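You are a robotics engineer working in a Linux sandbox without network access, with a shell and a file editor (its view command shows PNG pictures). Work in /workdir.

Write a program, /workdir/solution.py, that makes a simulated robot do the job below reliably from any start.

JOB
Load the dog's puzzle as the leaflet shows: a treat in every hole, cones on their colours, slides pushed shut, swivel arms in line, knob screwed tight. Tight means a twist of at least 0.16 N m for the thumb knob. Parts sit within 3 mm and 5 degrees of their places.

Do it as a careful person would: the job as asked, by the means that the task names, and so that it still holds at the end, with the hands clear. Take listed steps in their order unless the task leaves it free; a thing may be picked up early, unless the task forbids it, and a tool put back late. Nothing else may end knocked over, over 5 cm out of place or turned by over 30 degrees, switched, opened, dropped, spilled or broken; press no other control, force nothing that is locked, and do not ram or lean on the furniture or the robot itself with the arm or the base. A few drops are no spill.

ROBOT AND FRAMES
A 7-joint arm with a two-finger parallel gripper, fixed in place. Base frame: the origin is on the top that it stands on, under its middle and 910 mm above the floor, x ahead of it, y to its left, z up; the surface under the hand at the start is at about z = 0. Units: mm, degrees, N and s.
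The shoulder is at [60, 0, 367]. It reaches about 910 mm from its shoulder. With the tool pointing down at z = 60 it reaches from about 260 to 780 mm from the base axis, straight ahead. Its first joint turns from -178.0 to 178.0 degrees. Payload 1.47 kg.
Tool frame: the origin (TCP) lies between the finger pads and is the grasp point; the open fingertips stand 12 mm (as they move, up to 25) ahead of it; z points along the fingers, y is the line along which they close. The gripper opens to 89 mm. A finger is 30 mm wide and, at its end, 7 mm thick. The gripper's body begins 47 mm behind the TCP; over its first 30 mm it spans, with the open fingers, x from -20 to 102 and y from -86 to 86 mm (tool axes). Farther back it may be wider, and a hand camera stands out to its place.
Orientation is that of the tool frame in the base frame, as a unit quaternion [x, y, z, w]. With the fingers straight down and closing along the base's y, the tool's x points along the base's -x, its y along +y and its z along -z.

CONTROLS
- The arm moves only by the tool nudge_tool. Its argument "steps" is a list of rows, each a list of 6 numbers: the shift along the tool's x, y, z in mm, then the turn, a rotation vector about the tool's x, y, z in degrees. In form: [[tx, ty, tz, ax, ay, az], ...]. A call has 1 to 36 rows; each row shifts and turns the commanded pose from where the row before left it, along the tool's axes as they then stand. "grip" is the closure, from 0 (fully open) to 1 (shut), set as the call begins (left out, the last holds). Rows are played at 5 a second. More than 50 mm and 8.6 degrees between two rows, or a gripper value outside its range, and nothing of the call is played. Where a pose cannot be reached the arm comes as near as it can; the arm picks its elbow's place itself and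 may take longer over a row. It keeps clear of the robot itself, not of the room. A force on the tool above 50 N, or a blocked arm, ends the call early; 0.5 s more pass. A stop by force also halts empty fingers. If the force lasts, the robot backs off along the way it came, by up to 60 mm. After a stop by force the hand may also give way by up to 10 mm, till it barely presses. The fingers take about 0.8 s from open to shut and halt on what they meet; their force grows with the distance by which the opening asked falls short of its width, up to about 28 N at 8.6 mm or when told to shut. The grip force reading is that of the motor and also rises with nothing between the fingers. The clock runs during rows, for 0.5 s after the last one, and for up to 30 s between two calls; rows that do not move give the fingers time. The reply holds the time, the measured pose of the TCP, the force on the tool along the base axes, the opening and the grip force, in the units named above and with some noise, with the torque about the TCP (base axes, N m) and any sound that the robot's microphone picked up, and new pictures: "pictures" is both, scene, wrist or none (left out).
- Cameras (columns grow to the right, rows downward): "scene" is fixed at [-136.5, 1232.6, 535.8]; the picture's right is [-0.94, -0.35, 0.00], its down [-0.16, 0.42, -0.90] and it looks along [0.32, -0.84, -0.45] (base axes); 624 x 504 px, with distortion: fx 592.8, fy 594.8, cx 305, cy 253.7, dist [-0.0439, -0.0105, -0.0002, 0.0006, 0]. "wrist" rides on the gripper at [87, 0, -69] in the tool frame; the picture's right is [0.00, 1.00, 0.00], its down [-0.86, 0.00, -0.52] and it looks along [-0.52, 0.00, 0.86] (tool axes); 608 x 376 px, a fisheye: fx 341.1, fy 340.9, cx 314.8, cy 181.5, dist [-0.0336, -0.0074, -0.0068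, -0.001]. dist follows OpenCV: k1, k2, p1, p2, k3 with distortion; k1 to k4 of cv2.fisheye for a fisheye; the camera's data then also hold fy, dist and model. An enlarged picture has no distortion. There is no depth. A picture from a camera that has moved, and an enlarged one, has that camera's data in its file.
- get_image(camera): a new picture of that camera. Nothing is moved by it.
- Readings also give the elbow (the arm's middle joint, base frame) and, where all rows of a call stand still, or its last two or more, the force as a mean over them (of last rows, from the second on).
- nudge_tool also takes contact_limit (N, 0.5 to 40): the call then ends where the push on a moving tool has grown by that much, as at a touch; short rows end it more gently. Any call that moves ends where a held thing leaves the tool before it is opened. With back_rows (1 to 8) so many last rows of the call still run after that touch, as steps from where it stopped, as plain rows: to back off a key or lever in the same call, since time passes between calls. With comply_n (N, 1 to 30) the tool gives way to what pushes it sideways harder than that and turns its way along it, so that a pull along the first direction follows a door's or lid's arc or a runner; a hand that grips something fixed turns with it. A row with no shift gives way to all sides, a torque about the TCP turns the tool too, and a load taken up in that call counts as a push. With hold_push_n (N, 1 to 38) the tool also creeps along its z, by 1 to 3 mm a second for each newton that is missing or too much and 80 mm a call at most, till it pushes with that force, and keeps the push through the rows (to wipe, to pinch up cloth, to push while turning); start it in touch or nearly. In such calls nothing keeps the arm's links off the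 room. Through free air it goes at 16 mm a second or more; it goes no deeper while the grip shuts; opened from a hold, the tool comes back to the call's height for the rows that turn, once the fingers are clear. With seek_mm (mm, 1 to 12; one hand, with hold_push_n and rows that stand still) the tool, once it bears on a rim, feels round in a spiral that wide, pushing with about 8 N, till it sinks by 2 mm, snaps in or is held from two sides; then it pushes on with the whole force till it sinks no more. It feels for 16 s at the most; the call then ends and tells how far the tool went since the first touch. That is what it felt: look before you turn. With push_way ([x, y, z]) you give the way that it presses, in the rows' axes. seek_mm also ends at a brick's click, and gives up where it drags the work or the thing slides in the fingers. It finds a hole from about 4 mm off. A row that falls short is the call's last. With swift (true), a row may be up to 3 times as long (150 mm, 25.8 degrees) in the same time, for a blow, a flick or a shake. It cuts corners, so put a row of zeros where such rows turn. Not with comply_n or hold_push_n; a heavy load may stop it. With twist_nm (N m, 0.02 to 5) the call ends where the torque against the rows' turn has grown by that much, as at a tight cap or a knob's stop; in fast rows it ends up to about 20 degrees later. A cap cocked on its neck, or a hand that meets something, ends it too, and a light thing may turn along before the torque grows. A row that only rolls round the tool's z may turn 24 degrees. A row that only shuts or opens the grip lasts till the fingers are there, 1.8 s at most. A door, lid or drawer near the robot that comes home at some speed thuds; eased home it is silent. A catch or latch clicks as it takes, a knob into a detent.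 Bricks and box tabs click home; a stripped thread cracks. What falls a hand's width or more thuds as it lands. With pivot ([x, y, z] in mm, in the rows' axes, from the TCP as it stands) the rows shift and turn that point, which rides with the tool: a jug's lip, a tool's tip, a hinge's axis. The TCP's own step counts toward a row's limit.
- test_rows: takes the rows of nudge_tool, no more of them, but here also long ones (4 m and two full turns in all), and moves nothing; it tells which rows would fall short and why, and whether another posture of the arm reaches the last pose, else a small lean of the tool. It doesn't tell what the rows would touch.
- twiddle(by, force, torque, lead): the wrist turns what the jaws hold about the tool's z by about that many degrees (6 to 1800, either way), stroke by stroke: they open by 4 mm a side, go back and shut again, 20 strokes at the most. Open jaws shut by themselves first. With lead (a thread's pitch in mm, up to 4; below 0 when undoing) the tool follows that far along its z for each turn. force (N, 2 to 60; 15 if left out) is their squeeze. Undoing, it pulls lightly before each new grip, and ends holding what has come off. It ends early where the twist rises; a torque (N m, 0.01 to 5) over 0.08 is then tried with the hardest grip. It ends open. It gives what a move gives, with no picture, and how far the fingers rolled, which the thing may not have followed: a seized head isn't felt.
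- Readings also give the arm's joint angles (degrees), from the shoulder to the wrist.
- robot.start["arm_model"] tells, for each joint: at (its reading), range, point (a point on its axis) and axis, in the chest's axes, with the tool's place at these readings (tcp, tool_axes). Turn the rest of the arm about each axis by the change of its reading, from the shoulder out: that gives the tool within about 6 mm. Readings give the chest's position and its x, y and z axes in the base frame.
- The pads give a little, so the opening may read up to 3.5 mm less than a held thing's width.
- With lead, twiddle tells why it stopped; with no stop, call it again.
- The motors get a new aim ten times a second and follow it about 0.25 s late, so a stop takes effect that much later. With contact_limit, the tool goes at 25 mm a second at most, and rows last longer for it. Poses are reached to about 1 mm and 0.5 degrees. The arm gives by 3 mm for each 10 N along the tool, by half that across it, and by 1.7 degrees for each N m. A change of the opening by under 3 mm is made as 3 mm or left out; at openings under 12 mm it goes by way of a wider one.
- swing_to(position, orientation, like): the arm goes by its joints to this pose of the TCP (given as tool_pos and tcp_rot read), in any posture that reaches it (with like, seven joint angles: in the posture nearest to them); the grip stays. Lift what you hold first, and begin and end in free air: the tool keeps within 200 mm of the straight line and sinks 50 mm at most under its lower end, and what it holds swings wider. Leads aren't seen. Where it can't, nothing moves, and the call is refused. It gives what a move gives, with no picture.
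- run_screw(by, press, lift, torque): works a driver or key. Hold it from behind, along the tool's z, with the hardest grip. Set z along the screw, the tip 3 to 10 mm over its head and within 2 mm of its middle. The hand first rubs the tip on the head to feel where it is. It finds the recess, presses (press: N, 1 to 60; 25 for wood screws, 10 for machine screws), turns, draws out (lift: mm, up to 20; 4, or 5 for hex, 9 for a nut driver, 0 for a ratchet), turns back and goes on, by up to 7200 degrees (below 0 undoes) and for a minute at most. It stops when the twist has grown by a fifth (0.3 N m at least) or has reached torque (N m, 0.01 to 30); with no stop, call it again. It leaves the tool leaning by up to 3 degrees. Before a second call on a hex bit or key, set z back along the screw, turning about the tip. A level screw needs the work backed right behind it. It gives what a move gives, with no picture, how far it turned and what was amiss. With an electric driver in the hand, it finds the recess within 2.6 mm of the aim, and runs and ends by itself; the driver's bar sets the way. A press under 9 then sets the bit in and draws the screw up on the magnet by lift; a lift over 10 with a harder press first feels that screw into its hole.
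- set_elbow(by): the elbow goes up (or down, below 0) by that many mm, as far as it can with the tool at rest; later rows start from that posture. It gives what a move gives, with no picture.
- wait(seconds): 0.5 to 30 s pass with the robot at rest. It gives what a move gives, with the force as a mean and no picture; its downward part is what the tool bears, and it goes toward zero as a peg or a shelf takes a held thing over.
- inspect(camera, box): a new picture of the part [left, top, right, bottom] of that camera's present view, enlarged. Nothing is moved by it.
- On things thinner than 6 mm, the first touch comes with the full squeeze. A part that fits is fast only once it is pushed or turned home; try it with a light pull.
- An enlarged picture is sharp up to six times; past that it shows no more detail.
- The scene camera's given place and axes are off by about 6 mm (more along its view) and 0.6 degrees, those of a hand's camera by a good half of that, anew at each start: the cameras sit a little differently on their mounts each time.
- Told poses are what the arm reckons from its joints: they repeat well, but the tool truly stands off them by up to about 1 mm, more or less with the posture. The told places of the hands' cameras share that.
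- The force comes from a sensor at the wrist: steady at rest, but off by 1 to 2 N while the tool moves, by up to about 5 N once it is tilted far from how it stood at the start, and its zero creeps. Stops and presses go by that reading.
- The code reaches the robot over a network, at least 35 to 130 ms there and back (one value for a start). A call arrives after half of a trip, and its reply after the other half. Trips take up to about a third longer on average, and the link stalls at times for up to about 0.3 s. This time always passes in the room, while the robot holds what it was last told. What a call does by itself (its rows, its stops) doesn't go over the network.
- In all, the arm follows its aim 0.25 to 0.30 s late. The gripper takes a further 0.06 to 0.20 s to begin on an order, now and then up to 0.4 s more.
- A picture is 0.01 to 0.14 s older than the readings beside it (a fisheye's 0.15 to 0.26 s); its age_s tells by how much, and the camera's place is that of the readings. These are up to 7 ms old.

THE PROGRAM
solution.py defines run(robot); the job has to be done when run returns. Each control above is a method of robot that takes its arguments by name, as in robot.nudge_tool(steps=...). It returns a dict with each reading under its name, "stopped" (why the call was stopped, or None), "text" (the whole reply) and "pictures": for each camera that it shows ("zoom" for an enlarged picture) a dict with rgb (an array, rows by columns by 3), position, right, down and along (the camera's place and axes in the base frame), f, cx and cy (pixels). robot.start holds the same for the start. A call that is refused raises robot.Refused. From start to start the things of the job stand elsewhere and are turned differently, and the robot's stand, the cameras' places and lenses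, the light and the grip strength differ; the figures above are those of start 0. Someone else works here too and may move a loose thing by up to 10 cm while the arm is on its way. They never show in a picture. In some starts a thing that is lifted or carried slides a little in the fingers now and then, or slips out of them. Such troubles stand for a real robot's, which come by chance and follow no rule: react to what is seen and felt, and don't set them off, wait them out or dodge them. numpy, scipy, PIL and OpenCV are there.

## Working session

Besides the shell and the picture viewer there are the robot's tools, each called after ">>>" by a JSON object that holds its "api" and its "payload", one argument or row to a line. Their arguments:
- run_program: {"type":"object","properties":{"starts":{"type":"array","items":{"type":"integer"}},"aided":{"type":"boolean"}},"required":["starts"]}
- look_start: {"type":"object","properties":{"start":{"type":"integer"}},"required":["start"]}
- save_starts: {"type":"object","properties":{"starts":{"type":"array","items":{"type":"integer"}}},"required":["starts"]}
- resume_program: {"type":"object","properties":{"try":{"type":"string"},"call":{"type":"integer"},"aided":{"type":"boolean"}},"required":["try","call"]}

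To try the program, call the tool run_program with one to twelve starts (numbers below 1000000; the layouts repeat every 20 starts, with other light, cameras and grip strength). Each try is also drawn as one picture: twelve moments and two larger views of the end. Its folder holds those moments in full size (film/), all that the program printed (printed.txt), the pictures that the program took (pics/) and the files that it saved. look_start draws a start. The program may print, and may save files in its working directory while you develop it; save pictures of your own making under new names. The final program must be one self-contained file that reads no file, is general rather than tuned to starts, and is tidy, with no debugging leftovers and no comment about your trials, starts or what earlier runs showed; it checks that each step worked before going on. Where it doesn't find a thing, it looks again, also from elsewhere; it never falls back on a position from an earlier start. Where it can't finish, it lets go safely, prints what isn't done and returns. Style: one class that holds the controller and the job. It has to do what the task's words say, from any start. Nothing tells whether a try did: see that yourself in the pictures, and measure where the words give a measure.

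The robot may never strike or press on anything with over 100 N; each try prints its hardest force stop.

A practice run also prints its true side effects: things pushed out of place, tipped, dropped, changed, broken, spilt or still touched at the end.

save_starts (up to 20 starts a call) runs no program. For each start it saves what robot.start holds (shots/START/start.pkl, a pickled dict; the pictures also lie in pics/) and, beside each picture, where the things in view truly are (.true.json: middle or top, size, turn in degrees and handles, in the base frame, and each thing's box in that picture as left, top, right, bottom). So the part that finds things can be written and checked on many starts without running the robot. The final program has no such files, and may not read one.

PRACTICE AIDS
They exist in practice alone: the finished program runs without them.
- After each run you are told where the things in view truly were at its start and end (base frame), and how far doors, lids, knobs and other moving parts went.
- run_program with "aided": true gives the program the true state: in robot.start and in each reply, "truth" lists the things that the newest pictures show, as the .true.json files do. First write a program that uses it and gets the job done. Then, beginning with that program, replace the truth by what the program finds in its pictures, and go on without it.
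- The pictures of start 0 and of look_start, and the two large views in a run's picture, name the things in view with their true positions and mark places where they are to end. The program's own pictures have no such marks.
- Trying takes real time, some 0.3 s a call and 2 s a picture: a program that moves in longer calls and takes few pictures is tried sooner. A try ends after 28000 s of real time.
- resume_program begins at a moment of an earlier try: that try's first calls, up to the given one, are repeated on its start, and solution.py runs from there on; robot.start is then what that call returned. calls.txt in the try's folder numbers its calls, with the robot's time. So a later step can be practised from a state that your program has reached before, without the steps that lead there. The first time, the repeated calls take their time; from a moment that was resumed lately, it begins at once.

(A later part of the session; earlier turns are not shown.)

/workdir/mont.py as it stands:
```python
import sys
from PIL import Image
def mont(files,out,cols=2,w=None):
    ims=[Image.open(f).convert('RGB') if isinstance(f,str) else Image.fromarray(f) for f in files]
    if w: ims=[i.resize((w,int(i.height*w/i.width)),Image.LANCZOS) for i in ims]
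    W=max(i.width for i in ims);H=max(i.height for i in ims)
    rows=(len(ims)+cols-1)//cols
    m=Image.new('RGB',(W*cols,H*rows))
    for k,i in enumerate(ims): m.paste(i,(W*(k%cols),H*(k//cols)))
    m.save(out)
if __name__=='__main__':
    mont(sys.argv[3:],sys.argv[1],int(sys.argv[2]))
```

```bash
cd /workdir; cat src/a_head.py src/c_move.py
```

```text
"""Loads the dog's puzzle as its leaflet shows, guided by the wrist camera.

The robot surveys the counter, calibrates its camera on the puzzle's base and then
fetches part after part: it measures the part, plans a grasp that suits both the
pick and the seat, measures the part again in the fingers, seats it by touch and
looks whether it sits. Lengths are in mm, angles in degrees, poses are 4x4 matrices.
"""
from contextlib import suppress
from itertools import islice, product
from types import SimpleNamespace as Record

import cv2
import numpy as np
from scipy import ndimage
from scipy.spatial.transform import Rotation

X, Y, Z = np.eye(3)
COMPASS = np.array([(np.cos(angle), np.sin(angle), 0) for angle in np.radians(range(0, 360, 15))])


def shift(x=0.0, y=0.0, z=0.0):
    """Translations; the arguments broadcast."""
    offset = np.stack(np.broadcast_arrays(x, y, z), -1)
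    pose = np.zeros(offset.shape[:-1] + (4, 4)) + np.eye(4)
    pose[..., :3, 3] = offset
    return pose


def turn(axis, angle):
    """Rotations about a unit axis through the origin; the angle broadcasts."""
    cross = np.zeros((4, 4))
    cross[:3, :3] = np.cross(np.eye(3), axis)
    angle = np.radians(angle)[..., None, None]
    return np.eye(4) + np.sin(angle) * cross + (1 - np.cos(angle)) * (cross @ cross)


def step(vector):
    """The pose for a shift and a rotation vector, six numbers."""
    pose = shift(*vector[:3])
    pose[:3, :3] = Rotation.from_rotvec(vector[3:], degrees=True).as_matrix()
    return pose


def gap(start, end):
    """Shift and rotation vector from one pose to another, along the base axes."""
    spin = Rotation.from_matrix(end[..., :3, :3] @ start[..., :3, :3].swapaxes(-1, -2))
    return np.concatenate([end[..., :3, 3] - start[..., :3, 3], spin.as_rotvec(degrees=True)], -1)


def moved(pose, vector):
    """The pose after a shift and a turn about its own origin, along the base axes."""
    return shift(*pose[:3, 3]) @ step(vector) @ shift(*-pose[:3, 3]) @ pose


def between(start, end, length, angle):
    """The poses on the straight way to an end pose, at most that length and angle apart."""
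    way = gap(start, end)
    count = int(max(norm(way[:3]) / length, norm(way[3:]) / angle)) + 1
    return np.array([moved(start, way * index / count) for index in range(1, count + 1)])


def carry(pose, points):
    return points @ pose[..., :3, :3].swapaxes(-1, -2) + pose[..., None, :3, 3]


def norm(vectors):
    return np.linalg.norm(vectors, axis=-1)


def unit(vectors):
    return vectors / (norm(vectors)[..., None] + 1e-12)


def tilt(pose):
    """The angle between a pose's z axis and the vertical."""
    return np.degrees(np.arccos(np.clip(pose[..., 2, 2], -1, 1)))


def heading(vector):
    return np.degrees(np.arctan2(vector[..., 1], vector[..., 0]))


def dotted(starts, ends, left, right, sharp):
    """Points along edges, as rows: place, direction, both faces' normals, length, sharpness."""
    lengths = norm(ends - starts)
    counts = np.ceil(lengths / 4).astype(int)
    edge = np.repeat(np.arange(len(counts)), counts)
    along = np.concatenate([(np.arange(n) + 0.5) / n for n in counts])[:, None]
    run = (ends - starts)[edge]
    return np.c_[starts[edge] + along * run, unit(run), left[edge], right[edge],
                 lengths[edge] / counts[edge], sharp[edge]]


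def solid(profile, core=(0, 0), at=(0, 0), sides=32):
    """A convex body: a profile of (radius, height) swept round a rectangle of half sizes core."""
    radius, height = np.array(profile, float).T
    angle = (np.arange(sides) + 0.5) * 2 * np.pi / sides
    spoke = np.c_[np.cos(angle), np.sin(angle)]
    plan = at + np.sign(spoke) * core + radius[:, None, None] * spoke
    rings = np.dstack([plan, np.repeat(height[:, None], sides, 1)])
    out, up = np.r_[0, np.diff(height), 0][:, None], np.r_[-1, -np.diff(radius), 1][:, None]
    facing = angle + np.pi / sides
    faces = unit(np.dstack([out * np.cos(facing), out * np.sin(facing), up + 0 * facing]))
    starts = np.r_[rings, rings[:-1]].reshape(-1, 3)
    ends = np.r_[np.roll(rings, -1, 1), rings[1:]].reshape(-1, 3)
    left = np.r_[faces[:-1], np.roll(faces[1:-1], 1, 1)].reshape(-1, 3)
    right = np.r_[faces[1:], faces[1:-1]].reshape(-1, 3)
    normals = np.unique(faces.reshape(-1, 3).round(9), axis=0)
    corners = rings.reshape(-1, 3)
    return Record(corners=corners, normals=normals, offsets=(corners @ normals.T).max(0),
                  edges=dotted(starts, ends, left, right, (left * right).sum(1) < 0.75))


def block(x0, x1, y0, y1, z0, z1):
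    return solid([(0, z0), (0, z1)], (abs(x1 - x0) / 2, abs(y1 - y0) / 2),
                 ((x0 + x1) / 2, (y0 + y1) / 2), 4)


def mark(x, y, z, facing=1):
    """The edge points of a line through some points of a level face: a rim or a painted line."""
    points = np.stack(np.broadcast_arrays(x, y, z), -1)
    normals = np.tile(facing * Z, (len(points) - 1, 1))
    return dotted(points[:-1], points[1:], normals, normals, np.ones(len(normals)))


def circle(radius, x, y, z, facing=1):
    angle = np.linspace(0, 2 * np.pi, 33)
    return mark(x + radius * np.cos(angle), y + radius * np.sin(angle), z, facing)


def shape(solids, marks=(), seen_from=-1, **traits):
    """A thing made of convex bodies; its edges below the height seen_from are not used."""
    corners = np.vstack([body.corners for body in solids])
    edges = np.vstack([body.edges for body in solids] + list(marks))
    return Record(solids=solids, corners=corners, middle=(corners.min(0) + corners.max(0)) / 2,
                  edges=edges[edges[:, 2] > seen_from], **traits)


def part_model(solids, marks=(), round=True, squeeze=8, spins=(0,), aside=(0, 2.5, 5, 8, 11),
               span=0, lowest=-99, rests=(0,), rights=0, count=1, **traits):
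    """A part, standing on z = 0, and how it may be held.

    width: between the pads, of which they are asked for squeeze less; side, span: the heights and
    the half length where they can bear; spins: their directions; aside: how far they may be off its
    axis; lowest: the height that they must stay above; rests: the tilts in which it may be found;
    rights: the tilt from which it falls back on its foot; count: how many there are.
    """
    return shape(solids, marks, round=round, squeeze=squeeze, spins=spins, span=span, lowest=lowest,
                 aside=np.unique(np.r_[aside, np.negative(aside)]), rests=rests, rights=rights,
                 count=count, **traits)


def leant(model, lean):
    """The pose in which a part leans on the plane z = 0 with its middle over the origin."""
    pose = turn(Y, lean) @ shift(*-model.middle)
    return shift(z=-carry(pose, model.corners)[:, 2].min()) @ pose


def seat_for(kind, name, pose, rim, entries=None, fall=0):
    """A part's place: rim is the top of what it has to pass, fall how far it may be let fall.

    The entries are poses in which it is set down, to be pushed or screwed home from there.
    """
    entries = pose[None] if entries is None else entries
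    return Record(kind=kind, name=name, pose=pose, rim=rim, entries=entries, fall=fall)


# The puzzle, in the frame of its base: x along the long side, y away from the channel.
DECK, CHANNEL_Y, CHANNEL_FLOOR, POST_Y, POST_TOP = 34.0, -66.0, 26.0, 40.0, 104.2
RINGS = {'blue': (110, 5), 'green': (110, 70), 'yellow': (-110, 70), 'red': (-110, 5)}
SLAB = solid([(8.2, 0), (8.2, DECK)], (141.8, 96.8))
BASE = shape(
    [SLAB, solid([(4, DECK), (4, POST_TOP - 1), (3, POST_TOP)], at=(0, POST_Y), sides=16)]
    + [block(45.3 * i, 111.9 * i, CHANNEL_Y + 18.15 * j, CHANNEL_Y + 31.9 * j, DECK, DECK + 3.3)
       for i in (-1, 1) for j in (-1, 1)],
    [circle(radius, *place, DECK) for colour, place in RINGS.items()
     for radius in (21.7 if colour == 'yellow' else 22.75, 28.4)]
    + [mark((-42, 42), CHANNEL_Y + side, DECK) for side in (-23.5, 23.6)],
    seen_from=DECK - 0.1, round=False)
CHANNEL = block(-105, 105, CHANNEL_Y - 23, CHANNEL_Y + 23, 0, CHANNEL_FLOOR)
RECESSES = [solid([(21.7, 0), (21.7, 24)], at=place) for place in RINGS.values()]
JOINT = solid([(9.5, 56), (9.5, 58)], (51.8, 14.8), (0, POST_Y))    # of the arms, white on white
KNOB_TWIST, KNOB_LEAD = 0.25, 1.25      # N m, with a margin over the 0.16 asked for; mm a turn
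BASE_TINT = np.array([1.42, 1.0, 0.42])  # of its wood, in linear light

PARTS = {
    'arm': part_model(
        [solid([(8.2, 0), (8.2, 23)], (51.8, 14.8))],
        [circle(4.5, 0, 0, 23), circle(14.9, -36, 0, 23), circle(14.9, 36, 0, 23)],
        colour='white', round=False, width=46, side=(0, 23), span=48, aside=(0, 15, 30), count=2),
    'lid': part_model(
        [solid([(8.2, 0), (8.2, 11.8)], (51.7, 14.8))], [circle(4.5, 0, 0, 11.8)],
        colour='brown', round=False, width=46, side=(0, 12), span=48, aside=(0, 15, 30)),
    'slide': part_model(
        [solid([(4, 0), (4, 6.8)], (21, 19)), solid([(8, 6.8), (8, 26), (6, 28)])],
        colour='brown', round=False, width=16, squeeze=3.7, side=(7, 26), spins=range(0, 180, 30),
        aside=(0, 4, 8), lowest=9, count=2),
    'treat': part_model(
        [solid([(9, 0), (11, 2), (11, 14), (9, 16)], sides=24)], [circle(5.15, 0, 0, 16)],
        colour='brown', width=22, squeeze=2.5, side=(2, 14), rests=(0, 38, 90), rights=28, count=10),
    'knob': part_model(
        [solid([(8.7, 0), (8.7, 5)]), solid([(8.7, 5), (14.7, 7), (14.7, 20), (11.75, 23)])],
        [circle(4.1, 0, 0, 0, -1)],
        colour='black', width=29.5, side=(7, 20), rests=(0, 60, 90, 180), rights=8),
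    **{colour: part_model(
        [solid([(19.6, 0), (21, 1.6), (21, 30), (11, 46), (6, 50)])], [circle(16.4, 0, 0, 0, -1)],
        colour=colour, width=42, squeeze=4, side=(2, 30), aside=(0, 4, 8, 12),
        rests=(0, 18, 90, 122), rights=15) for colour in RINGS},
}


# Weights of red, green and blue whose sum is positive on a part, but not on its empty seat.
TINTS = {'treat': (1, -2.15, 0), 'slide': (1, -1.65, 0), 'lid': (1, -1.55, 0), 'arm': (0, -1, 2),
         'knob': (-1, 1.4, 0), 'blue': (0, -1.5, 1), 'green': (-2, 1, 0), 'yellow': (0, 1, -7),
         'red': (1, -3, 0)}


def leaflet():
    """The seats, in the order in which the leaflet fills them."""
    sides = (('left', -1), ('right', 1))
    for colour, (x, y) in RINGS.items():
        yield seat_for('treat', f'treat under the {colour} cone', shift(x, y, 18.3), DECK, fall=20)
    for side, sign in sides:
        yield seat_for('treat', f'treat under the {side} slide', shift(sign * 80, CHANNEL_Y, 8),
                       CHANNEL_FLOOR, fall=28)
    for side, sign in sides:
        yield seat_for('slide', f'{side} slide', shift(sign * 80.3, CHANNEL_Y, CHANNEL_FLOOR), DECK,
                       shift(sign * np.array([15, 0, -15]), CHANNEL_Y, CHANNEL_FLOOR))
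    for colour, (x, y) in RINGS.items():
        yield seat_for(colour, f'{colour} cone', shift(x, y, 24), DECK)
    for tier, z in (('lower', DECK), ('upper', DECK + 23)):
        yield seat_for('arm', f'{tier} swivel arm', shift(0, POST_Y, z), POST_TOP)
        for side, sign in sides:
            yield seat_for('treat', f'{side} treat in the {tier} arm',
                           shift(sign * 36, POST_Y, z + 4.7), z + 23, fall=22)
    yield seat_for('lid', 'lid', shift(0, POST_Y, DECK + 46), POST_TOP)
    yield seat_for('knob', 'knob', shift(0, POST_Y, DECK + 58), POST_TOP,
                   shift(0, POST_Y, POST_TOP - 2)[None])


# The robot's own stand and its hand behind the fingers (tool frame).
POLE, POLE_CLEARANCE, REACH = (-110, 170), 125, 910
PLATE = block(-138, 138, -130, 216, 68.5, 102)
PLATE_AND_BELOW = block(-138, 138, -130, 216, -50, 102)
STAND = [solid([(107, 0), (107, 20)]), solid([(65, 100), (65, 430)], at=(60, 0)),
         solid([(45, 100), (45, 900)], at=POLE)]
PALM = [block(-20, 20, -52, 52, -77, -47), block(-37, 37, -50, 50, -150, -77),
        block(74, 110, -14, 14, -98, -62), block(37, 74, -6, 6, -135, -85),
        block(-62, -37, -16, 16, -135, -95), block(-40, 40, -56, 56, -190, -150)]
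FULL_OPENING, PLAY = 88.7, 8.0      # PLAY: how much wider than a part the fingers open
RUN_UP = 55.0                       # how far the hand comes in along its fingers under the plate
BLOCKED = 1e4                       # the cost of what can't be done
GOOD_FIT, FAIR_FIT = 0.8, 0.6       # shares of a model's edges found in the pictures
LEAST_OUTLINE = 50.0                # the length of edges that a picture must show for a full score
GRAZING = 0.2                       # the sine of the angle under which a face counts as edge-on
CREDIBLE = 1.35                     # the merit from which a sighting is taken for a real part
MAT_HEIGHT, PARTS_HEIGHT, CLUTTER_HEIGHT = 10.0, 70.0, 340.0
FLIP = np.diag([1.0, -1.0, -1.0, 1.0])
MAP_CORNER, MAP_SIZE = np.array([-450.0, -900.0]), np.array([1380, 1800])


class PuzzleLoader:
    """The controller and the job."""

    def __init__(self, robot):
        self.robot, self.state, self.at_rest = robot, robot.start, None
        self.aim = self.tool()              # the pose last commanded
        self.hand_eye = np.eye(4)           # correction of the camera's mount, in the tool frame
        self.balance = np.ones(3, np.float32)
        self.counter_warmth = 0.03
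        self.base = self.held = None
        self.loose, self.seated = [], []
        self.strays = set()                 # the kinds of which a part has gone astray
        self.tight = False                  # whether the knob has taken its twist
        self.leeway = 38.0                  # how far the base may yet be shifted
        self.balked = []                    # tool poses that proved to be out of reach
        self.ground = np.zeros(MAP_SIZE, np.uint8)
        self.elbow_room = np.full(MAP_SIZE // 2, 500, np.float32)   # distance to bulky things
        self.tabletop = self.in_view = self.in_the_open = self.support = self.heights = None
        self.lens = self.record(robot.start['pictures']['wrist'])
        model, chest = robot.start['arm_model'], shift(*robot.start['chest position'])
        chest[:3, :3] = np.transpose(robot.start['chest axes'])
        tcp = shift(*model['tcp'])
        tcp[:3, :3] = Rotation.from_matrix(np.transpose(model['tool_axes'])).as_matrix()
        self.arm = Record(at=np.array(model['at']), limits=np.transpose(model['range']),
                          points=carry(chest, np.array(model['point'])), tool=chest @ tcp,
                          axes=unit(np.array(model['axis']) @ chest[:3, :3].T))
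        self.shoulder = self.arm.points[0]
        self.redraw()

    # ---------------------------------------------------------------- the arm and the hand

    def tool(self):
        pose = shift(*self.state['tool_pos'])
        pose[:3, :3] = Rotation.from_quat(self.state['tcp_rot']).as_matrix()
        return pose

    @staticmethod
    def fingertip(opening):
        """How far the fingertips stand ahead of the TCP; they swing on links."""
        return np.sqrt(57.4 ** 2 - (opening - 17) ** 2 / 4) - 32.2
< truncated lines 302-321 >
...Elbow-up joint angles for rows of tool poses, and whether they reach them."""
        if seed is None:
            joints = np.tile([0.0, 10, 0, 120, 0, 50, 0], (len(poses), 1))
            joints[:, 0] = heading(poses[:, :3, 3] - 200 * poses[:, :3, 2] - self.shoulder)
            rest = self.forward(joints)[0][:, :3, :3].swapaxes(1, 2) @ poses[:, :3, :3]
            joints[:, 6] = np.degrees(np.arctan2(rest[:, 1, 0] - rest[:, 0, 1],
                                                 rest[:, 0, 0] + rest[:, 1, 1]))
        else:
            joints = seed + np.zeros((len(poses), 7))
        freedom = np.array([1, 1, 0.15, 1, 1, 1, 1])
        low, high = self.arm.limits + np.array([[2], [-2]])
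        low[3] = 33                         # short of the stretched elbow
        for _ in range(30):
            now, places, axes = self.forward(joints)
            error = gap(now, poses) * [1, 1, 1, 3.5, 3.5, 3.5]
            slope = np.dstack([np.radians(np.cross(axes, now[:, None, :3, 3] - places)), 3.5 * axes])
            slope = slope * freedom[:, None]
            pull = np.linalg.solve(slope.swapaxes(1, 2) @ slope + 0.02 * np.eye(6), error[..., None])
            change = freedom * (slope @ pull)[..., 0]
            change /= np.maximum(1, abs(change).max(1, keepdims=True) / 20)
            joints = np.clip(joints + change, low, high)
            if abs(change).max() < 0.02:
                break
        return joints, norm(error) < 1

    def line(self, goals, pace=40.0, **options):
        """Moves the tool straight to a pose or through several, pace mm a row; False if stopped."""
        poses = [self.aim]
        for goal in np.reshape(goals, (-1, 4, 4)):
            poses += list(between(poses[-1], goal, pace, 6))
        while len(poses) > 1:
            rows = [gap(np.eye(4), np.linalg.inv(before) @ after).tolist()
                    for before, after in zip(poses, poses[1:37])]
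            self.state = self.robot.nudge_tool(steps=rows, **options)
            poses = poses[len(rows):]
            self.aim = poses[0]
            if self.state['stopped'] or norm(gap(self.tool(), self.aim)) > 12:
                self.aim = self.tool()
                return False
        return True

    def feel(self, goal, pace=5.0, force=4.0):
        """A slow straight move that ends at the first touch; False if it did touch."""
        return self.line(goal, pace, contact_limit=force)

    def rise(self, height):
        return self.line(shift(z=height) @ self.aim, 15)

    def trim(self, goal):
        """Works off the arm's own positioning error."""
        for _ in range(3):
            error = gap(self.tool(), goal)
            if norm(error[:2]) < 0.25 and abs(error[2]) < 0.5 and norm(error[3:]) < 0.35:
                return
            self.feel(moved(self.aim, 0.8 * error))

    def open_to(self, opening):
        grip = float(np.clip(1 - opening / FULL_OPENING, 0, 1))
        self.state = self.robot.nudge_tool(steps=[[0.0] * 6], grip=grip)
        self.settle()

    def legs(self, start, end):
        """The way between two (pose, posture) stops: straight if the hand hardly turns, or else
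        by the joints. Each leg is either open or tight, and short enough to stay near the line."""
        (first, one), (last, other) = start, end
        straight = norm(gap(first, last)[3:]) < 15 and (abs(other - one)[[0, 2]] < (12, 30)).all()
        if straight:
            poses = between(first, last, 30, 4)
            joints = np.linspace(one, other, len(poses) + 1)[1:]
        else:
            joints = np.linspace(one, other, int(abs(other - one).max() / 5) + 5)[1:]
            poses = np.r_[self.forward(joints[:-1])[0], last[None]]
        rising = straight and unit((last - first)[:3, 3])[2] > 0.95
        hazard, tight = self.hazard(np.r_[first[None], poses], np.r_[one[None], joints], rising)
        tight = tight[1:] | tight[:-1]
        runs = np.split(np.arange(len(poses)), np.flatnonzero(np.diff(tight)) + 1)
        return [Record(poses=poses[part], posture=joints[part[-1]], straight=straight,
                       tight=tight[part[0]], cost=(hazard[1:] + 1.5 * tight)[part].sum())
                for run in runs for part in np.array_split(run, np.ptp(joints[run, 0]) // 62 + 1)]

    def follow(self, leg):
        """Moves along a leg: briskly in the open, by touch where there is little room."""
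        joints = np.linspace(self.state['joint angles'], leg.posture, 14)[1:-1]
        if not (leg.straight or leg.tight or self.hazard(self.forward(joints)[0], joints)[1].any()):
            goal = leg.poses[-1]
            with suppress(self.robot.Refused):
                self.state = self.robot.swing_to(
                    position=goal[:3, 3].tolist(), like=leg.posture.tolist(),
                    orientation=Rotation.from_matrix(goal[:3, :3]).as_quat().tolist())
                self.aim = self.tool() if self.state['stopped'] else goal
                return not self.state['stopped']
        trail = np.r_[self.aim[None], leg.poses]
        if self.line(leg.poses) if leg.straight and not leg.tight else self.feel(leg.poses, 30, 10):
            return True
        self.line(trail[max(norm(gap(self.aim, trail)).argmin() - 1, 0)], 5)
        return False

    def travel(self, goal):
        """Takes the hand to a pose through free air, as high as the way needs; False if it can't."""
        (end,), (reached,) = self.inverse(goal[None])
        if not reached:
            return False
        start, top = np.array(self.state['joint angles']), max(self.aim[2, 3], goal[2, 3])
        best, route, climb = np.inf, None, 12 if self.held else 6
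        for extra, level in enumerate([None, *np.minimum(top + np.arange(0, 360, 40), max(top, 440))]):
            if climb * extra >= best:
                break
            stops = [] if level is None else [*self.above(self.aim, start, level),
                                              *self.above(goal, end, level)]
            stops = [(self.aim, start), *stops, (goal, end)]
            legs = [leg for pair in zip(stops, stops[1:]) for leg in self.legs(*pair)]
            cost = climb * extra + sum(leg.cost for leg in legs)
            if cost < best:
                best, route = cost, legs
        return all(self.follow(leg) for leg in route)

    def above(self, pose, joints, level):
        """A waypoint over a pose at the given level, moved toward mid reach if need be."""
        if level - pose[2, 3] < 15:
            return []
        radial = (pose[:3, 3] - self.shoulder) * [1, 1, 0]
        offsets = np.linspace(0, 1, 9)[:, None] * (430 * unit(radial) - radial)
        poses = shift(offsets[:, 0], offsets[:, 1], level - pose[2, 3]) @ pose
        postures, reached = self.inverse(poses, joints)
        reached &= self.cramped(postures) <= max(self.cramped(joints[None])[0], 5)
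        return [(poses[index], postures[index]) for index in np.flatnonzero(reached)[:1]]

    # ---------------------------------------------------------------- keeping clear

    def likeliest(self, kind):
        """The most credible loose parts of a kind, as many as must still lie about."""
        left = PARTS[kind].count - sum(seat.kind == kind for seat in self.seated)
        left -= bool(self.held and self.held.kind == kind)
        parts = [part for part in self.loose if part.kind == kind]
        return sorted(parts, key=lambda part: -part.merit)[:left]

    def seated_bodies(self, without=None):
        return [(self.base @ seat.pose, body) for seat in self.seated if seat is not without
                for body in PARTS[seat.kind].solids]

    def bodies(self, without=None):
        """The convex bodies of the base and the parts, each with its pose."""
        puzzle = self.base is not None and without is not BASE
        things = [(self.base, BASE)] * puzzle
        things += [(part.pose, model) for kind, model in PARTS.items()
                   for part in self.likeliest(kind) if part is not without]
        return (self.seated_bodies() * puzzle
                + [(pose, body) for pose, model in things for body in model.solids])

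    def stamp(self, heights, pose, body, combine=np.maximum):
        """Enters the upper surface of a placed body in a height map."""
        cells = carry(pose, body.corners)[:, :2] - MAP_CORNER
        low, high = np.clip([cells.min(0), cells.max(0) + 2], 0, MAP_SIZE).astype(int)
        patch = heights[low[0]:high[0], low[1]:high[1]]
        if patch.size:
            inside = self.footprint(body, pose, patch.shape, MAP_CORNER + low, 1)
            normals = body.normals @ pose[:3, :3].T
            upper = normals[:, 2] > 0.2
            spots = np.argwhere(inside) + low + MAP_CORNER - pose[:2, 3]
            tops = (body.offsets[upper] - spots @ normals[upper, :2].T) / normals[upper, 2]
            patch[inside] = combine(patch[inside], pose[2, 3] + tops.min(1))

    def redraw(self, without=None):
        """Draws the height maps: of what can bear a part, and of everything, with margins."""
        heights = self.ground.astype(np.float32)
        if self.base is not None and without is not BASE:
            self.stamp(heights, self.base, SLAB)
            for hollow in (CHANNEL, *RECESSES):
                self.stamp(heights, self.base, hollow, np.minimum)
        for seat in self.seated:
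            if PARTS[seat.kind].span:
                self.stamp(heights, self.base @ seat.pose, PARTS[seat.kind].solids[0])
        self.support, self.heights = heights[::2, ::2].copy(), {}
        for pose, body in self.bodies(without) + [(np.eye(4), body) for body in STAND]:
            if body is not SLAB:
                self.stamp(heights, pose, body)
        for margin, growth, thinning in ((0, 0, 1), (2, 2, 1), (6, 4, 2), (12, 3, 2), (22, 3, 1),
                                         (45, 5, 1)):
            heights = cv2.dilate(heights, self.disc(growth))[::thinning, ::thinning].copy()
            self.heights[margin] = heights

    @staticmethod
    def read(layer, points):
        """The values of a map, of any pitch, under some points."""
        cells = (points[..., :2] - MAP_CORNER) * (layer.shape / MAP_SIZE) + 0.5
        cells = np.clip(cells.astype(int), 0, np.subtract(layer.shape, 1))
        return layer[cells[..., 0], cells[..., 1]]

    def depth(self, margin, points):
        """How far the deepest of the points lies under the height map with that margin."""
        return (self.read(self.heights[margin], points) - points[..., 2]).max(-1)

    @staticmethod
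    def clearance(points, box=PLATE_AND_BELOW):
        """How far the nearest of the points is from a box that stands along the base axes."""
        return norm(points - np.clip(points, box.corners.min(0), box.corners.max(0))).min(-1)

    def crowding(self, points, margin):
        """A cost for points that come within a margin of the bulky things on the counter."""
        room = np.maximum(self.read(self.elbow_room, points), points[..., 2] - CLUTTER_HEIGHT)
        room = room.min(-1)
        return 0.4 * np.maximum(margin - room, 0) + 5 * np.maximum(margin - 22 - room, 0)

    @staticmethod
    def lattice(bodies, spacing, faces=1):
        """Points on the bodies' bounding boxes; each lies on at least so many faces."""
        points = []
        for body in bodies:
            low, high = body.corners.min(0), body.corners.max(0)
            ticks = [np.linspace(a, b, int(np.ceil((b - a) / spacing)) + 1) for a, b in zip(low, high)]
            box = np.stack(np.meshgrid(*ticks), -1).reshape(-1, 3)
            points.append(box[((box == low) | (box == high)).sum(1) >= faces])
        return np.vstack(points)

    def hand_points(self, opening):
        """Points on the fingers' ends, and on the rest of the hand."""
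        fingers = self.fingers(opening)
        ends = [points for body in fingers[0:2] + fingers[4:6]
                for points in (body.corners, body.edges[:, :3])]
        return (np.vstack(ends),
                self.lattice(fingers[2:4] + fingers[6:8] + PALM, 19))

    def outer_points(self):
        """Points on the hand as it is and on its load, in the tool frame."""
        points = list(self.hand_points(self.state['gripper_width']))
        if self.held:
            points += [carry(self.held.offset, body.edges[::3, :3])
                       for body in PARTS[self.held.kind].solids]
        return np.vstack(points)

    def slidings(self, points, farthest):
        """The level shifts that some points can make without meeting anything."""
        offsets = np.arange(4, farthest + 1, 4)[:, None] * COMPASS[:, None]
        swept = points + offsets[:, :, None]
        free = (self.depth(0, swept) < -1) & (self.clearance(swept, PLATE) > 1)
        return np.vstack([np.zeros(3), offsets[np.logical_and.accumulate(free, 1)]])

    def lift_off(self):
        """The first poses of a lift; they lead the load out from under the stand's plate."""
        points = carry(self.aim, self.outer_points())
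        points = points[points[:, 2] < np.quantile(points[:, 2], 0.6)]
        for height in (4, 10, 16) if self.clearance(points) < 2.5 else ():
            offsets = self.slidings(points + height * Z, 60)
            offsets = offsets[self.clearance(points + offsets[:, None]) > 6]
            if len(offsets):
                raised = shift(z=height) @ self.aim
                return [raised, shift(*offsets[norm(offsets).argmin()]) @ raised]
        return [shift(z=10) @ self.aim]

    def cramped(self, joints):
        """A cost for postures that twist the wrist or bring the links near the room or the pole."""
        places = self.forward(joints)[1][:, :, None]
        share = np.linspace(0, 1, 5)[:, None]
        upper, fore, wrist = (places[:, a] + share * (places[:, b] - places[:, a])
                              for a, b in ((1, 3), (3, 5), (5, 6)))
        links = np.concatenate([fore[:, 2:], wrist], 1)
        pole = norm(np.concatenate([upper, fore], 1)[..., :2] - POLE).min(1)
        return (5 * np.maximum(POLE_CLEARANCE - pole, 0) + self.crowding(links, 70)
                + 0.5 * np.maximum(self.depth(45, links) + 45, 0)
                + np.maximum(50 - self.clearance(links), 0)
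                + np.maximum(abs(joints[:, 4]) - 70, 0) / 5)

    def hazard(self, poses, joints, rising=False):
        """A cost for poses in which the hand, its load or the arm pass things closely,
        and in which of them there is too little room to move fast."""
        points = carry(poses, self.outer_points())
        plate = self.clearance(points)
        cost = (np.clip(self.depth(22, points) + 20, 0, 20) + self.crowding(points, 30)
                + 10 * np.clip(self.depth(6, points) + 5, 0, 40) + self.cramped(joints)
                + np.maximum(22 - plate, 0) + 50 * np.maximum(6 - plate, 0))
        low = (self.depth(45, points) > -12) | (points[..., 2].min(-1) < PARTS_HEIGHT) | (plate < 30)
        return cost, (self.crowding(points, 50) > 0) | (low & (not rising))
```

```bash
cd /workdir; cat off.py; sed -n 695,712p runs/040_start68/calls.txt | cut -c1-260; grep -n "" runs/040_start68/printed.txt | tail -30 | cut -c1-200
```

```text
import numpy as np,pickle,glob,json,cv2,time
from mont import mont
np.set_printoptions(precision=2,suppress=True,linewidth=200)
def survey(i): return pickle.load(open(glob.glob(f'/workdir/runs/00[56]_start{i}/shots.pkl')[0],'rb'))
def truth(i): return json.load(open(f'/workdir/shots/{i%20}/pics/000_scene.true.json'))['things']
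def load(c,S):
    from scipy.spatial.transform import Rotation
    V=[]
    for s in S:
        c.state={'tool_pos':s['tool'][0],'tcp_rot':Rotation.from_matrix(s['tool'][1]).as_quat(),'gripper_width':s['w']};V.append(c.record(s))
    return V
def draw(c,v,model,pose,cover=(),k=1,col=(0,255,0),im=None):
    if im is None: im=cv2.resize((255*(v.rgb/255.)**.6).astype(np.uint8),None,fx=k,fy=k,interpolation=cv2.INTER_CUBIC)
    e=c.outline(model,pose,v,cover)
    for u in (c.project(v,e[:,:3]@pose[:3,:3].T+pose[:3,3])+.5)*k-.5: cv2.circle(im,(int(u[0]*8),int(u[1]*8)),8,col,-1,cv2.LINE_AA,3)
    return im
def setup(g,d,i=None):
    """a PuzzleLoader with a mock robot, for run folder d"""
    i=int(d.split('start')[1].strip('/')) if i is None else i
    class Rb:
        start=pickle.load(open(f'/workdir/shots/{i%20}/start.pkl','rb'))
    return g['PuzzleLoader'](Rb())
def view(g,c,d,n,keep=False):
    s=pickle.load(open(f'{d}/v{n:03d}.pkl','rb')); c.state=s['state']
    c.held=s['held'] and g['Record'](**s['held'])
    if not keep: c.hand_eye,c.base,c.balance=s['hand_eye'],s['base'],s['balance']
    v=c.record(s['pic']); v.n=n; v.s=s
    return v
def sheet(name,ims,cols,size=320):
    ims=[cv2.resize(im,(size,int(size*im.shape[0]/im.shape[1])),interpolation=cv2.INTER_AREA) for im in ims]
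    h=max(im.shape[0] for im in ims); rows=-(-len(ims)//cols)
    out=np.zeros((rows*h,cols*size,3),np.uint8)
    for k,im in enumerate(ims): out[k//cols*h:k//cols*h+im.shape[0],k%cols*size:(k%cols+1)*size]=im
    cv2.imwrite(f'/workdir/pics/{name}.png',out[...,::-1])
def planstate(g,d,call):
    import gzip
    c=setup(g,d);f=[x for x in sorted(glob.glob(d+'/p*.pkl')) if int(x[-8:-4])>=call][0];P=pickle.load(gzip.open(f))
    c.elbow_room=P['room'].astype(np.float32);c.ground=P['ground'];c.tabletop=P['top'];c.base=P['base'];c.loose=[g['Record'](**p) for p in P['loose']];c.balked=P['balked']
    S=list(g['leaflet']());k=[s.name for s in S].index(P['seat']);c.seated=S[:k];c.redraw()
    return c,c.loose[P['i']],S[k]
695 1117.8 s nudge_tool
696 1118.9 s wait
697 1122.8 s nudge_tool
698 1123.9 s wait
699 1124.1 s inspect
700 1124.9 s nudge_tool
701 1127.9 s nudge_tool
702 1130.0 s nudge_tool
703 1131.0 s nudge_tool
704 1132.2 s wait
705 1133.4 s nudge_tool
706 1134.8 s nudge_tool
707 1145.6 s nudge_tool
708 1146.7 s nudge_tool
709 1148.7 s nudge_tool
710 1149.9 s wait
711 1150.0 s inspect
712 1151.3 s nudge_tool
1:Not done: red cone, lower swivel arm, left treat in the lower arm, right treat in the lower arm, upper swivel arm, left treat in the upper arm, right treat in the upper arm, lid, knob
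2:1326.2 s 833 calls 156 cpu {'straight': 182, 'glide': 144, 'swing': 368}
```

```bash
cd /workdir; cat src/f_job.py | head -330
```

```text
    # ---------------------------------------------------------------- checking

    def gripping(self, model):
        """Whether the fingers press on something as wide as a part."""
        return self.state['grasp_force'] > 1.3 and -4 < self.state['gripper_width'] - model.width < 2.5

    def holding(self):
        """Whether a part is still in the hand: by the feel of the grip or else by a look."""
        if self.held and not (self.gripping(PARTS[self.held.kind]) or self.see_held()):
            self.held = None
        return self.held is not None

    def see_held(self):
        """Measures where the part sits in the fingers."""
        model = PARTS[self.held.kind]
        view = self.close_up(carry(self.tool() @ self.held.offset, model.corners), 10)
        tool, view.hand = view.tool, view.hand[:-len(model.solids)]
        pads = shift(z=self.fingertip(model.width) - 6)
        best, offset = 0.0, self.held.offset
        guesses = (0, 0), (0, 6), (12, 0), (-12, 0), (28, 3), (-28, 3), (0, -6), (0, 12)
        for play, (angle, slip) in product((1, 6), guesses):
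            start = shift(z=slip) @ pads @ turn(Y, angle) @ np.linalg.inv(pads) @ offset
            pose, score = self.fit(model, tool @ start, [view], (4, 3, 2, 1.2, 0.8, 0.5),
                                   slack=(4, play, 4, play, 8, play), axes=tool[:3, :3])
            score -= 0.02 * (play - 1)      # the pads seldom let it twist
            if score > max(best, FAIR_FIT):
                best, self.held.offset = score, np.linalg.inv(tool) @ pose
            if best > GOOD_FIT:
                break
        return best > 0

    def see_base(self):
        """Measures the base's pose from where the hand is; False if it isn't where it was."""
        self.lens.tool = self.tool()
        points = carry(self.base, BASE.edges[:, :3])
        eye = self.eye(self.lens)
        ahead = unit(points - eye[:3, 3]) @ eye[:3, 2]
        view = self.close_up(points[ahead >= min(0.78, np.quantile(ahead, 0.7))], 5)
        level = shift(*self.base[:3, 3]) @ turn(Z, heading(self.base[:, 0]))
        pose, score = self.fit(BASE, level, [view], (6, 4, 3, 2, 1.2, 0.8),
                               slack=(5, 5, 2, 0.05, 0.05, 3), cover=self.seated_bodies())
        if score > FAIR_FIT:
            self.base = pose
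        return score > FAIR_FIT

    def find_base(self):
        """Finds the base anew from high above."""
        bearing = heading(self.base[:3, 3] - self.shoulder)
        views = self.sweep((bearing + side, 400, 8) for side in (-20, 0, 20))
        rough = self.spot_base(views) if views else None
        if rough is not None:
            cover = [(rough @ np.linalg.inv(self.base) @ pose, body)
                     for pose, body in self.seated_bodies()]
            pose, score = self.fit(BASE, rough, views, (10, 8, 5, 3, 2, 1.5),
                                   slack=(30, 30, 0.5, 0.05, 0.05, 10), cover=cover)
            if score > 0.8 * FAIR_FIT:
                self.base = pose
                self.redraw()

    def see_seat(self, seat):
        """The pose in which a part is seen in or on its seat, or None."""
        model, pose = PARTS[seat.kind], self.base @ seat.pose
        sunk = -1 if seat.rim == POST_TOP else min(seat.rim - seat.pose[2, 3], model.side[1]) - 1.5
        cover = [(pose, block(-70, 70, -70, 70, -30, sunk))]
        cover += [(self.base, body) for body in BASE.solids[1:]]
        if seat.kind != 'treat':            # the models have no cups to look into
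            cover += self.seated_bodies(seat)
        if any(other.kind == 'lid' for other in self.seated):
            cover.append((self.base, JOINT))
        view = self.close_up(carry(pose, model.corners), 10)
        turns = turn(Z, np.arange(0, 360, 60)) if model.round else ()
        level = [pose, *(pose @ spin @ shift(x=3) for spin in turns)]
        level += [pose @ turn(Z, angle) for angle in (5, -5, 10, -10, 16, -16) if model.span]
        leaning = [pose @ spin @ shift(x=aside) @ leant(model, lean)
                   for lean, aside in ((20, -5), (20, 0), (40, 3), (90, 0)) for spin in turns]
        best, sighted = 0.0, None
        for starts, sway, least in ((level, 2, FAIR_FIT), (leaning, 20, GOOD_FIT)):
            for start in starts:
                found, score = self.fit(model, start, [view], (4, 3, 2, 1.2, 0.8, 0.6),
                                        slack=(4, 4, 2, sway, sway, 6), cover=cover)
                score *= self.likeness(seat.kind, found, view, cover)
                if score > max(best, least):
                    best, sighted = score, found
                if best > GOOD_FIT:
                    return sighted
        return sighted

    def check(self, seat):
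        """Looks at a seat, in doubt from three sides. Returns the part seen there, if any, with its
        misfit: how far it is off, where 1 is just right and infinity not seen at all."""
        model, views = PARTS[seat.kind], []
        part = Record(kind=seat.kind, pose=self.base @ seat.pose, merit=2.0, misses=0, misfit=np.inf)
        play = (5.5, 4, 10) if seat.kind == 'treat' else (2.5, 2.5, 3.5)
        for look in range(3):
            stay = look == 0 and norm((self.aim - part.pose)[:2, 3]) < 70
            if not stay and not any(self.travel(pose) for pose in self.viewpoints(part, views)):
                break
            views.append(Record(tool=self.tool(), mount=self.lens.mount))
            self.see_base()
            pose = self.see_seat(seat)
            if pose is not None:
                off = gap(self.base @ seat.pose, pose)
                swivel = tilt(pose) if model.round else norm(off[3:])
                misfit = max(np.divide((norm(off[:2]), abs(off[2]), swivel), play))
                if misfit < part.misfit:
                    part.pose, part.misfit = pose, misfit
            if part.misfit < 1:
                break
        return part

    # ---------------------------------------------------------------- handling parts

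    def approach(self, goal):
        """Takes the hand to a pose near its work; notes what can't be had."""
        way = gap(self.aim, goal)
        near = norm(way[:2]) < 12 and norm(way[3:]) < 12
        arrived = self.feel(goal, force=8) if near else self.travel(goal)
        if not arrived and (self.held is None or self.gripping(PARTS[self.held.kind])):
            self.balked.append(goal)
        return arrived

    def lower(self, goal, press=0.0):
        """Feels down to a tool pose, and by press mm beyond; whether it got there."""
        if self.aim[2, 3] - goal[2, 3] < 20 or self.feel(shift(z=12) @ goal, 4, 5):
            self.feel(shift(z=-press) @ goal, 2, 4)
        return self.tool()[2, 3] - goal[2, 3] < 2.5

    def seat_down(self, seat, entry, seek):
        """Lowers the held part into its seat; once it has entered, it may rub on the way.

        With seek, a part that lands on the rim is led round in a small spiral till it drops in.
        """
        goal, press = self.carrying(entry), {'treat': 0, 'knob': 4}.get(seat.kind, 1)
        for _ in range(4):
            goal[:2, 3] = self.aim[:2, 3]
            if self.lower(goal, press):
                return self.holding()
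            outside = (self.tool() @ self.held.offset)[2, 3] > seat.rim - 4
            if not self.holding() or (outside and not seek):
                break
            if outside:
                self.state = self.robot.nudge_tool(steps=[[0.0] * 6] * 5, hold_push_n=5, seek_mm=2,
                                                   push_way=(-self.aim[2, :3]).tolist())
                self.aim, seek = self.tool(), False
                self.line(shift(z=2) @ self.aim)
        return False

    def pick(self, part, plan):
        """Grasps a part as planned and lifts it."""
        model, hold = PARTS[part.kind], plan.spin @ plan.hold
        self.open_to(model.width + PLAY)
        hand = self.outer_points()
        entry = max((hold, hold @ shift(z=-RUN_UP)),
                    key=lambda pose: min(self.clearance(carry(part.pose @ pose, hand)), 11))
        lowest = carry(part.pose @ entry, hand)[:, 2].min()
        hover = shift(z=max(carry(part.pose, model.corners)[:, 2].max() + 22 - lowest, 0))
        if not self.approach(hover @ part.pose @ entry):
            return False
        view = self.close_up(carry(part.pose, model.corners), 12)
        pose, score = self.fit(model, part.pose, [view], (4, 3, 2, 1.2, 0.8, 0.6),
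                               slack=(4, 4, 0.5, 0.1, 0.1, 0.1 if model.round else 3),
                               cover=self.neighbours(part))
        if score < FAIR_FIT:
            return False
        if not (self.approach(hover @ pose @ entry) and self.lower(pose @ hold)):
            self.balked.append(pose @ hold)
            self.line(hover @ pose @ entry, 15)
            return False
        for extra in (0, 1.2, 1.2):
            self.open_to(model.width - model.squeeze - extra)
            if self.gripping(model):
                break
            self.open_to(model.width + PLAY)
        else:
            self.line(hover @ pose @ entry, 15)
            return False
        self.held = Record(kind=part.kind, offset=np.linalg.inv(plan.hold))
        self.loose = [other for other in self.loose if other is not part]
        self.redraw()
        if not any(self.feel(self.lift_off(), force=10) for _ in range(2)):
            self.loose.append(part)
            self.redraw()
            self.let_go()
            return False
        self.rise(max(self.depth(6, carry(self.aim @ self.held.offset, model.edges[:, :3])) + 10, 35))
        return True

    def let_go(self):
        self.open_to(PARTS[self.held.kind].width + PLAY - 1)
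        self.held = None
        way = self.lift_off()
        self.line([*way, shift(z=35) @ way[-1]], 15)

    def carrying(self, pose, height=None):
        """The tool pose that puts the held part in a pose, or over it with its foot at a height."""
        if height is not None:
            lowest = carry(pose, PARTS[self.held.kind].corners)[:, 2].min()
            pose = shift(z=max(height - lowest, 0.5)) @ pose
        return pose @ np.linalg.inv(self.held.offset)

    def line_up(self, seat, entry):
        """Brings the held part over its seat, measuring both; returns its exact entry, or None."""
        low = self.carrying(entry, seat.rim + 18)
        stops = [low]
        if norm(gap(self.aim, low)[:3]) > 40:
            joints = self.inverse(low[None])[0][0]
            stops[:0] = [pose for pose, _ in self.above(low, joints, low[2, 3] + POST_TOP - seat.rim)]
        for stop in stops:
            if not self.approach(stop):
                return None
            if not self.see_base():
                self.find_base()
                return None
        self.redraw()
        if not (self.holding() and self.see_held()):
            return None
        entry = self.best_put(self.target(seat))
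        if entry is None or norm(gap(self.aim, self.carrying(entry))[3:]) > 6:
            return None
        return entry

    def place(self, seat):
        """Sets the held part in its seat and lets go of it; if it won't go in, it stays held."""
        offsets = [(0, 0), (0, 0), (0, 0.8), (0, -0.8), (0.9, 0), (-0.9, 0), (0, 0), (0, 0)]
        for _ in range(len(offsets) + 3):
            if not (offsets and self.holding()):
                break
            entry = self.best_put(self.target(seat))
            if entry is None:
                break
            entry = self.line_up(seat, entry)
            if entry is None:
                continue
            entry = shift(*self.base[:3, :2] @ offsets.pop(0)) @ entry
            over = self.carrying(entry, seat.rim + 3)
            if self.approach(over):
                self.trim(over)
                if self.seat_down(seat, entry, seek=len(offsets) < 2 and seat.kind != 'treat'):
                    if seat.kind == 'knob':
                        self.tighten()
                    else:
                        self.let_go()
                    if seat.kind == 'slide':
                        self.push_shut(seat, entry)
                    return
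            self.line(shift(z=max(over[2, 3] - self.aim[2, 3], 0)) @ self.aim, 8)
            self.rise(15)

    def push_shut(self, seat, entry):
        """Pushes a slide from where it was set down along its channel, till it is seen at the end."""
        self.open_to(PLAY)
        run = carry(np.linalg.inv(self.base @ seat.pose), entry[None, :3, 3])[0, 0]
        for _ in range(4):
            home = self.base @ seat.pose @ turn(Z, 0 if run < 0 else 180)
            hold = self.best_stroke(self.pushes(), home @ shift(x=-abs(run) - 10), home, PLAY)
            if hold is None:
                return
            start, near, beyond = home @ shift(x=np.array([-abs(run) - 6, -8, 9])) @ hold
            if self.approach(shift(z=30) @ start) and self.lower(start):
                if any(self.feel(near, 5, 8) for _ in range(2)):
                    self.feel(beyond, 1, 4)
                self.feel(shift(*-8 * home[:3, 0]) @ self.aim)
            else:
                self.balked.append(start)
            self.rise(45)
            if self.check(seat).misfit < 1:
                return

    def tighten(self):
        """Screws the knob down till it takes the twist."""
        for angle in (360, *[720] * 7):
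            self.state = self.robot.twiddle(by=angle, force=20, torque=KNOB_TWIST, lead=KNOB_LEAD)
            self.aim = self.tool()
            self.tight = 'torque asked' in (self.state['stopped'] or '')
            if self.tight:
                break
        self.held = None
        self.rise(45)

    def stroke(self, part, start, run, press):
        """Draws the shut fingertips along a level line past a part, pressing down with a force."""
        self.redraw(part)
        hold = self.best_stroke(self.presses(), shift(*start), shift(*start + run), 0)
        self.redraw()
        self.open_to(0)
        if hold is not None and self.approach(shift(*start + 30 * Z) @ hold):
            self.trim(self.aim)
            if self.lower(shift(*start) @ hold):
                if press:
                    way = dict(hold_push_n=press, push_way=(-self.aim[2, :3]).tolist())
                    self.state = self.robot.nudge_tool(steps=[[0.0] * 6] * 5, **way)
                    self.aim = self.tool()
                    self.line(shift(*run) @ self.aim, max(norm(run) / 30, 1), **way)
                    self.aim = self.tool()
                else:
                    self.feel(shift(*run) @ self.aim, 3, 4)
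            self.rise(40)

    def drag(self, part, run):
        """Drags a part by a level shift with the fingertips on its top."""
        corners = carry(part.pose, PARTS[part.kind].corners)
        start = corners[corners[:, 2] > corners[:, 2].max() - 1.5].mean(0)
        if norm(run) > 1:
            self.stroke(part, start + 1.5 * Z, run, 3)
            part.pose = shift(*run / 2) @ part.pose     # it may have followed, or not

    def coax(self, part, seat):
        """Helps a treat that sits askew into its hole: drags it off the rim, or tips it upright."""
        middle, axis = self.middle(part), part.pose[:3, 2]
        inward = ((self.base @ seat.pose)[:3, 3] - middle) * [1, 1, 0]
        if abs(axis[2]) > 0.85:
            self.drag(part, inward + 6 * unit(inward))
        else:
            way = -np.sign(axis[2] if abs(axis[2]) > 0.3 else -axis @ inward) * unit(axis * [1, 1, 0])
            top = carry(part.pose, PARTS[part.kind].corners)[:, 2].max()
            self.stroke(part, np.r_[middle[:2], top - 2.5] - 30 * way, 32 * way, 0)

    def make_room(self):
        """Draws the base out a little, while its post is bare, if open seats lie by the stand's plate."""
        seats = np.array([seat.pose[:3, 3] for seat in islice(leaflet(), len(self.seated), None)])
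        bare = not any(seat.rim == POST_TOP for seat in self.seated)
        while bare and self.leeway >= 6 and self.clearance(carry(self.base, seats)) < 20:
            self.redraw(BASE)
            rim = carry(self.base, SLAB.edges[SLAB.edges[:, 2] == 0, :3] + 5 * Z)
            offsets = self.slidings(rim, self.leeway)
            room = self.clearance(carry(self.base, seats) + offsets[:, None])
            cost = (norm(offsets) + 5 * np.maximum(35 - room, 0) + abs(offsets @ self.base[:3, 0]) / 2
                    + self.crowding(rim + offsets[:, None], 40))
            self.leeway -= max(self.draw_base(offsets[cost.argmin()]), 3)
```

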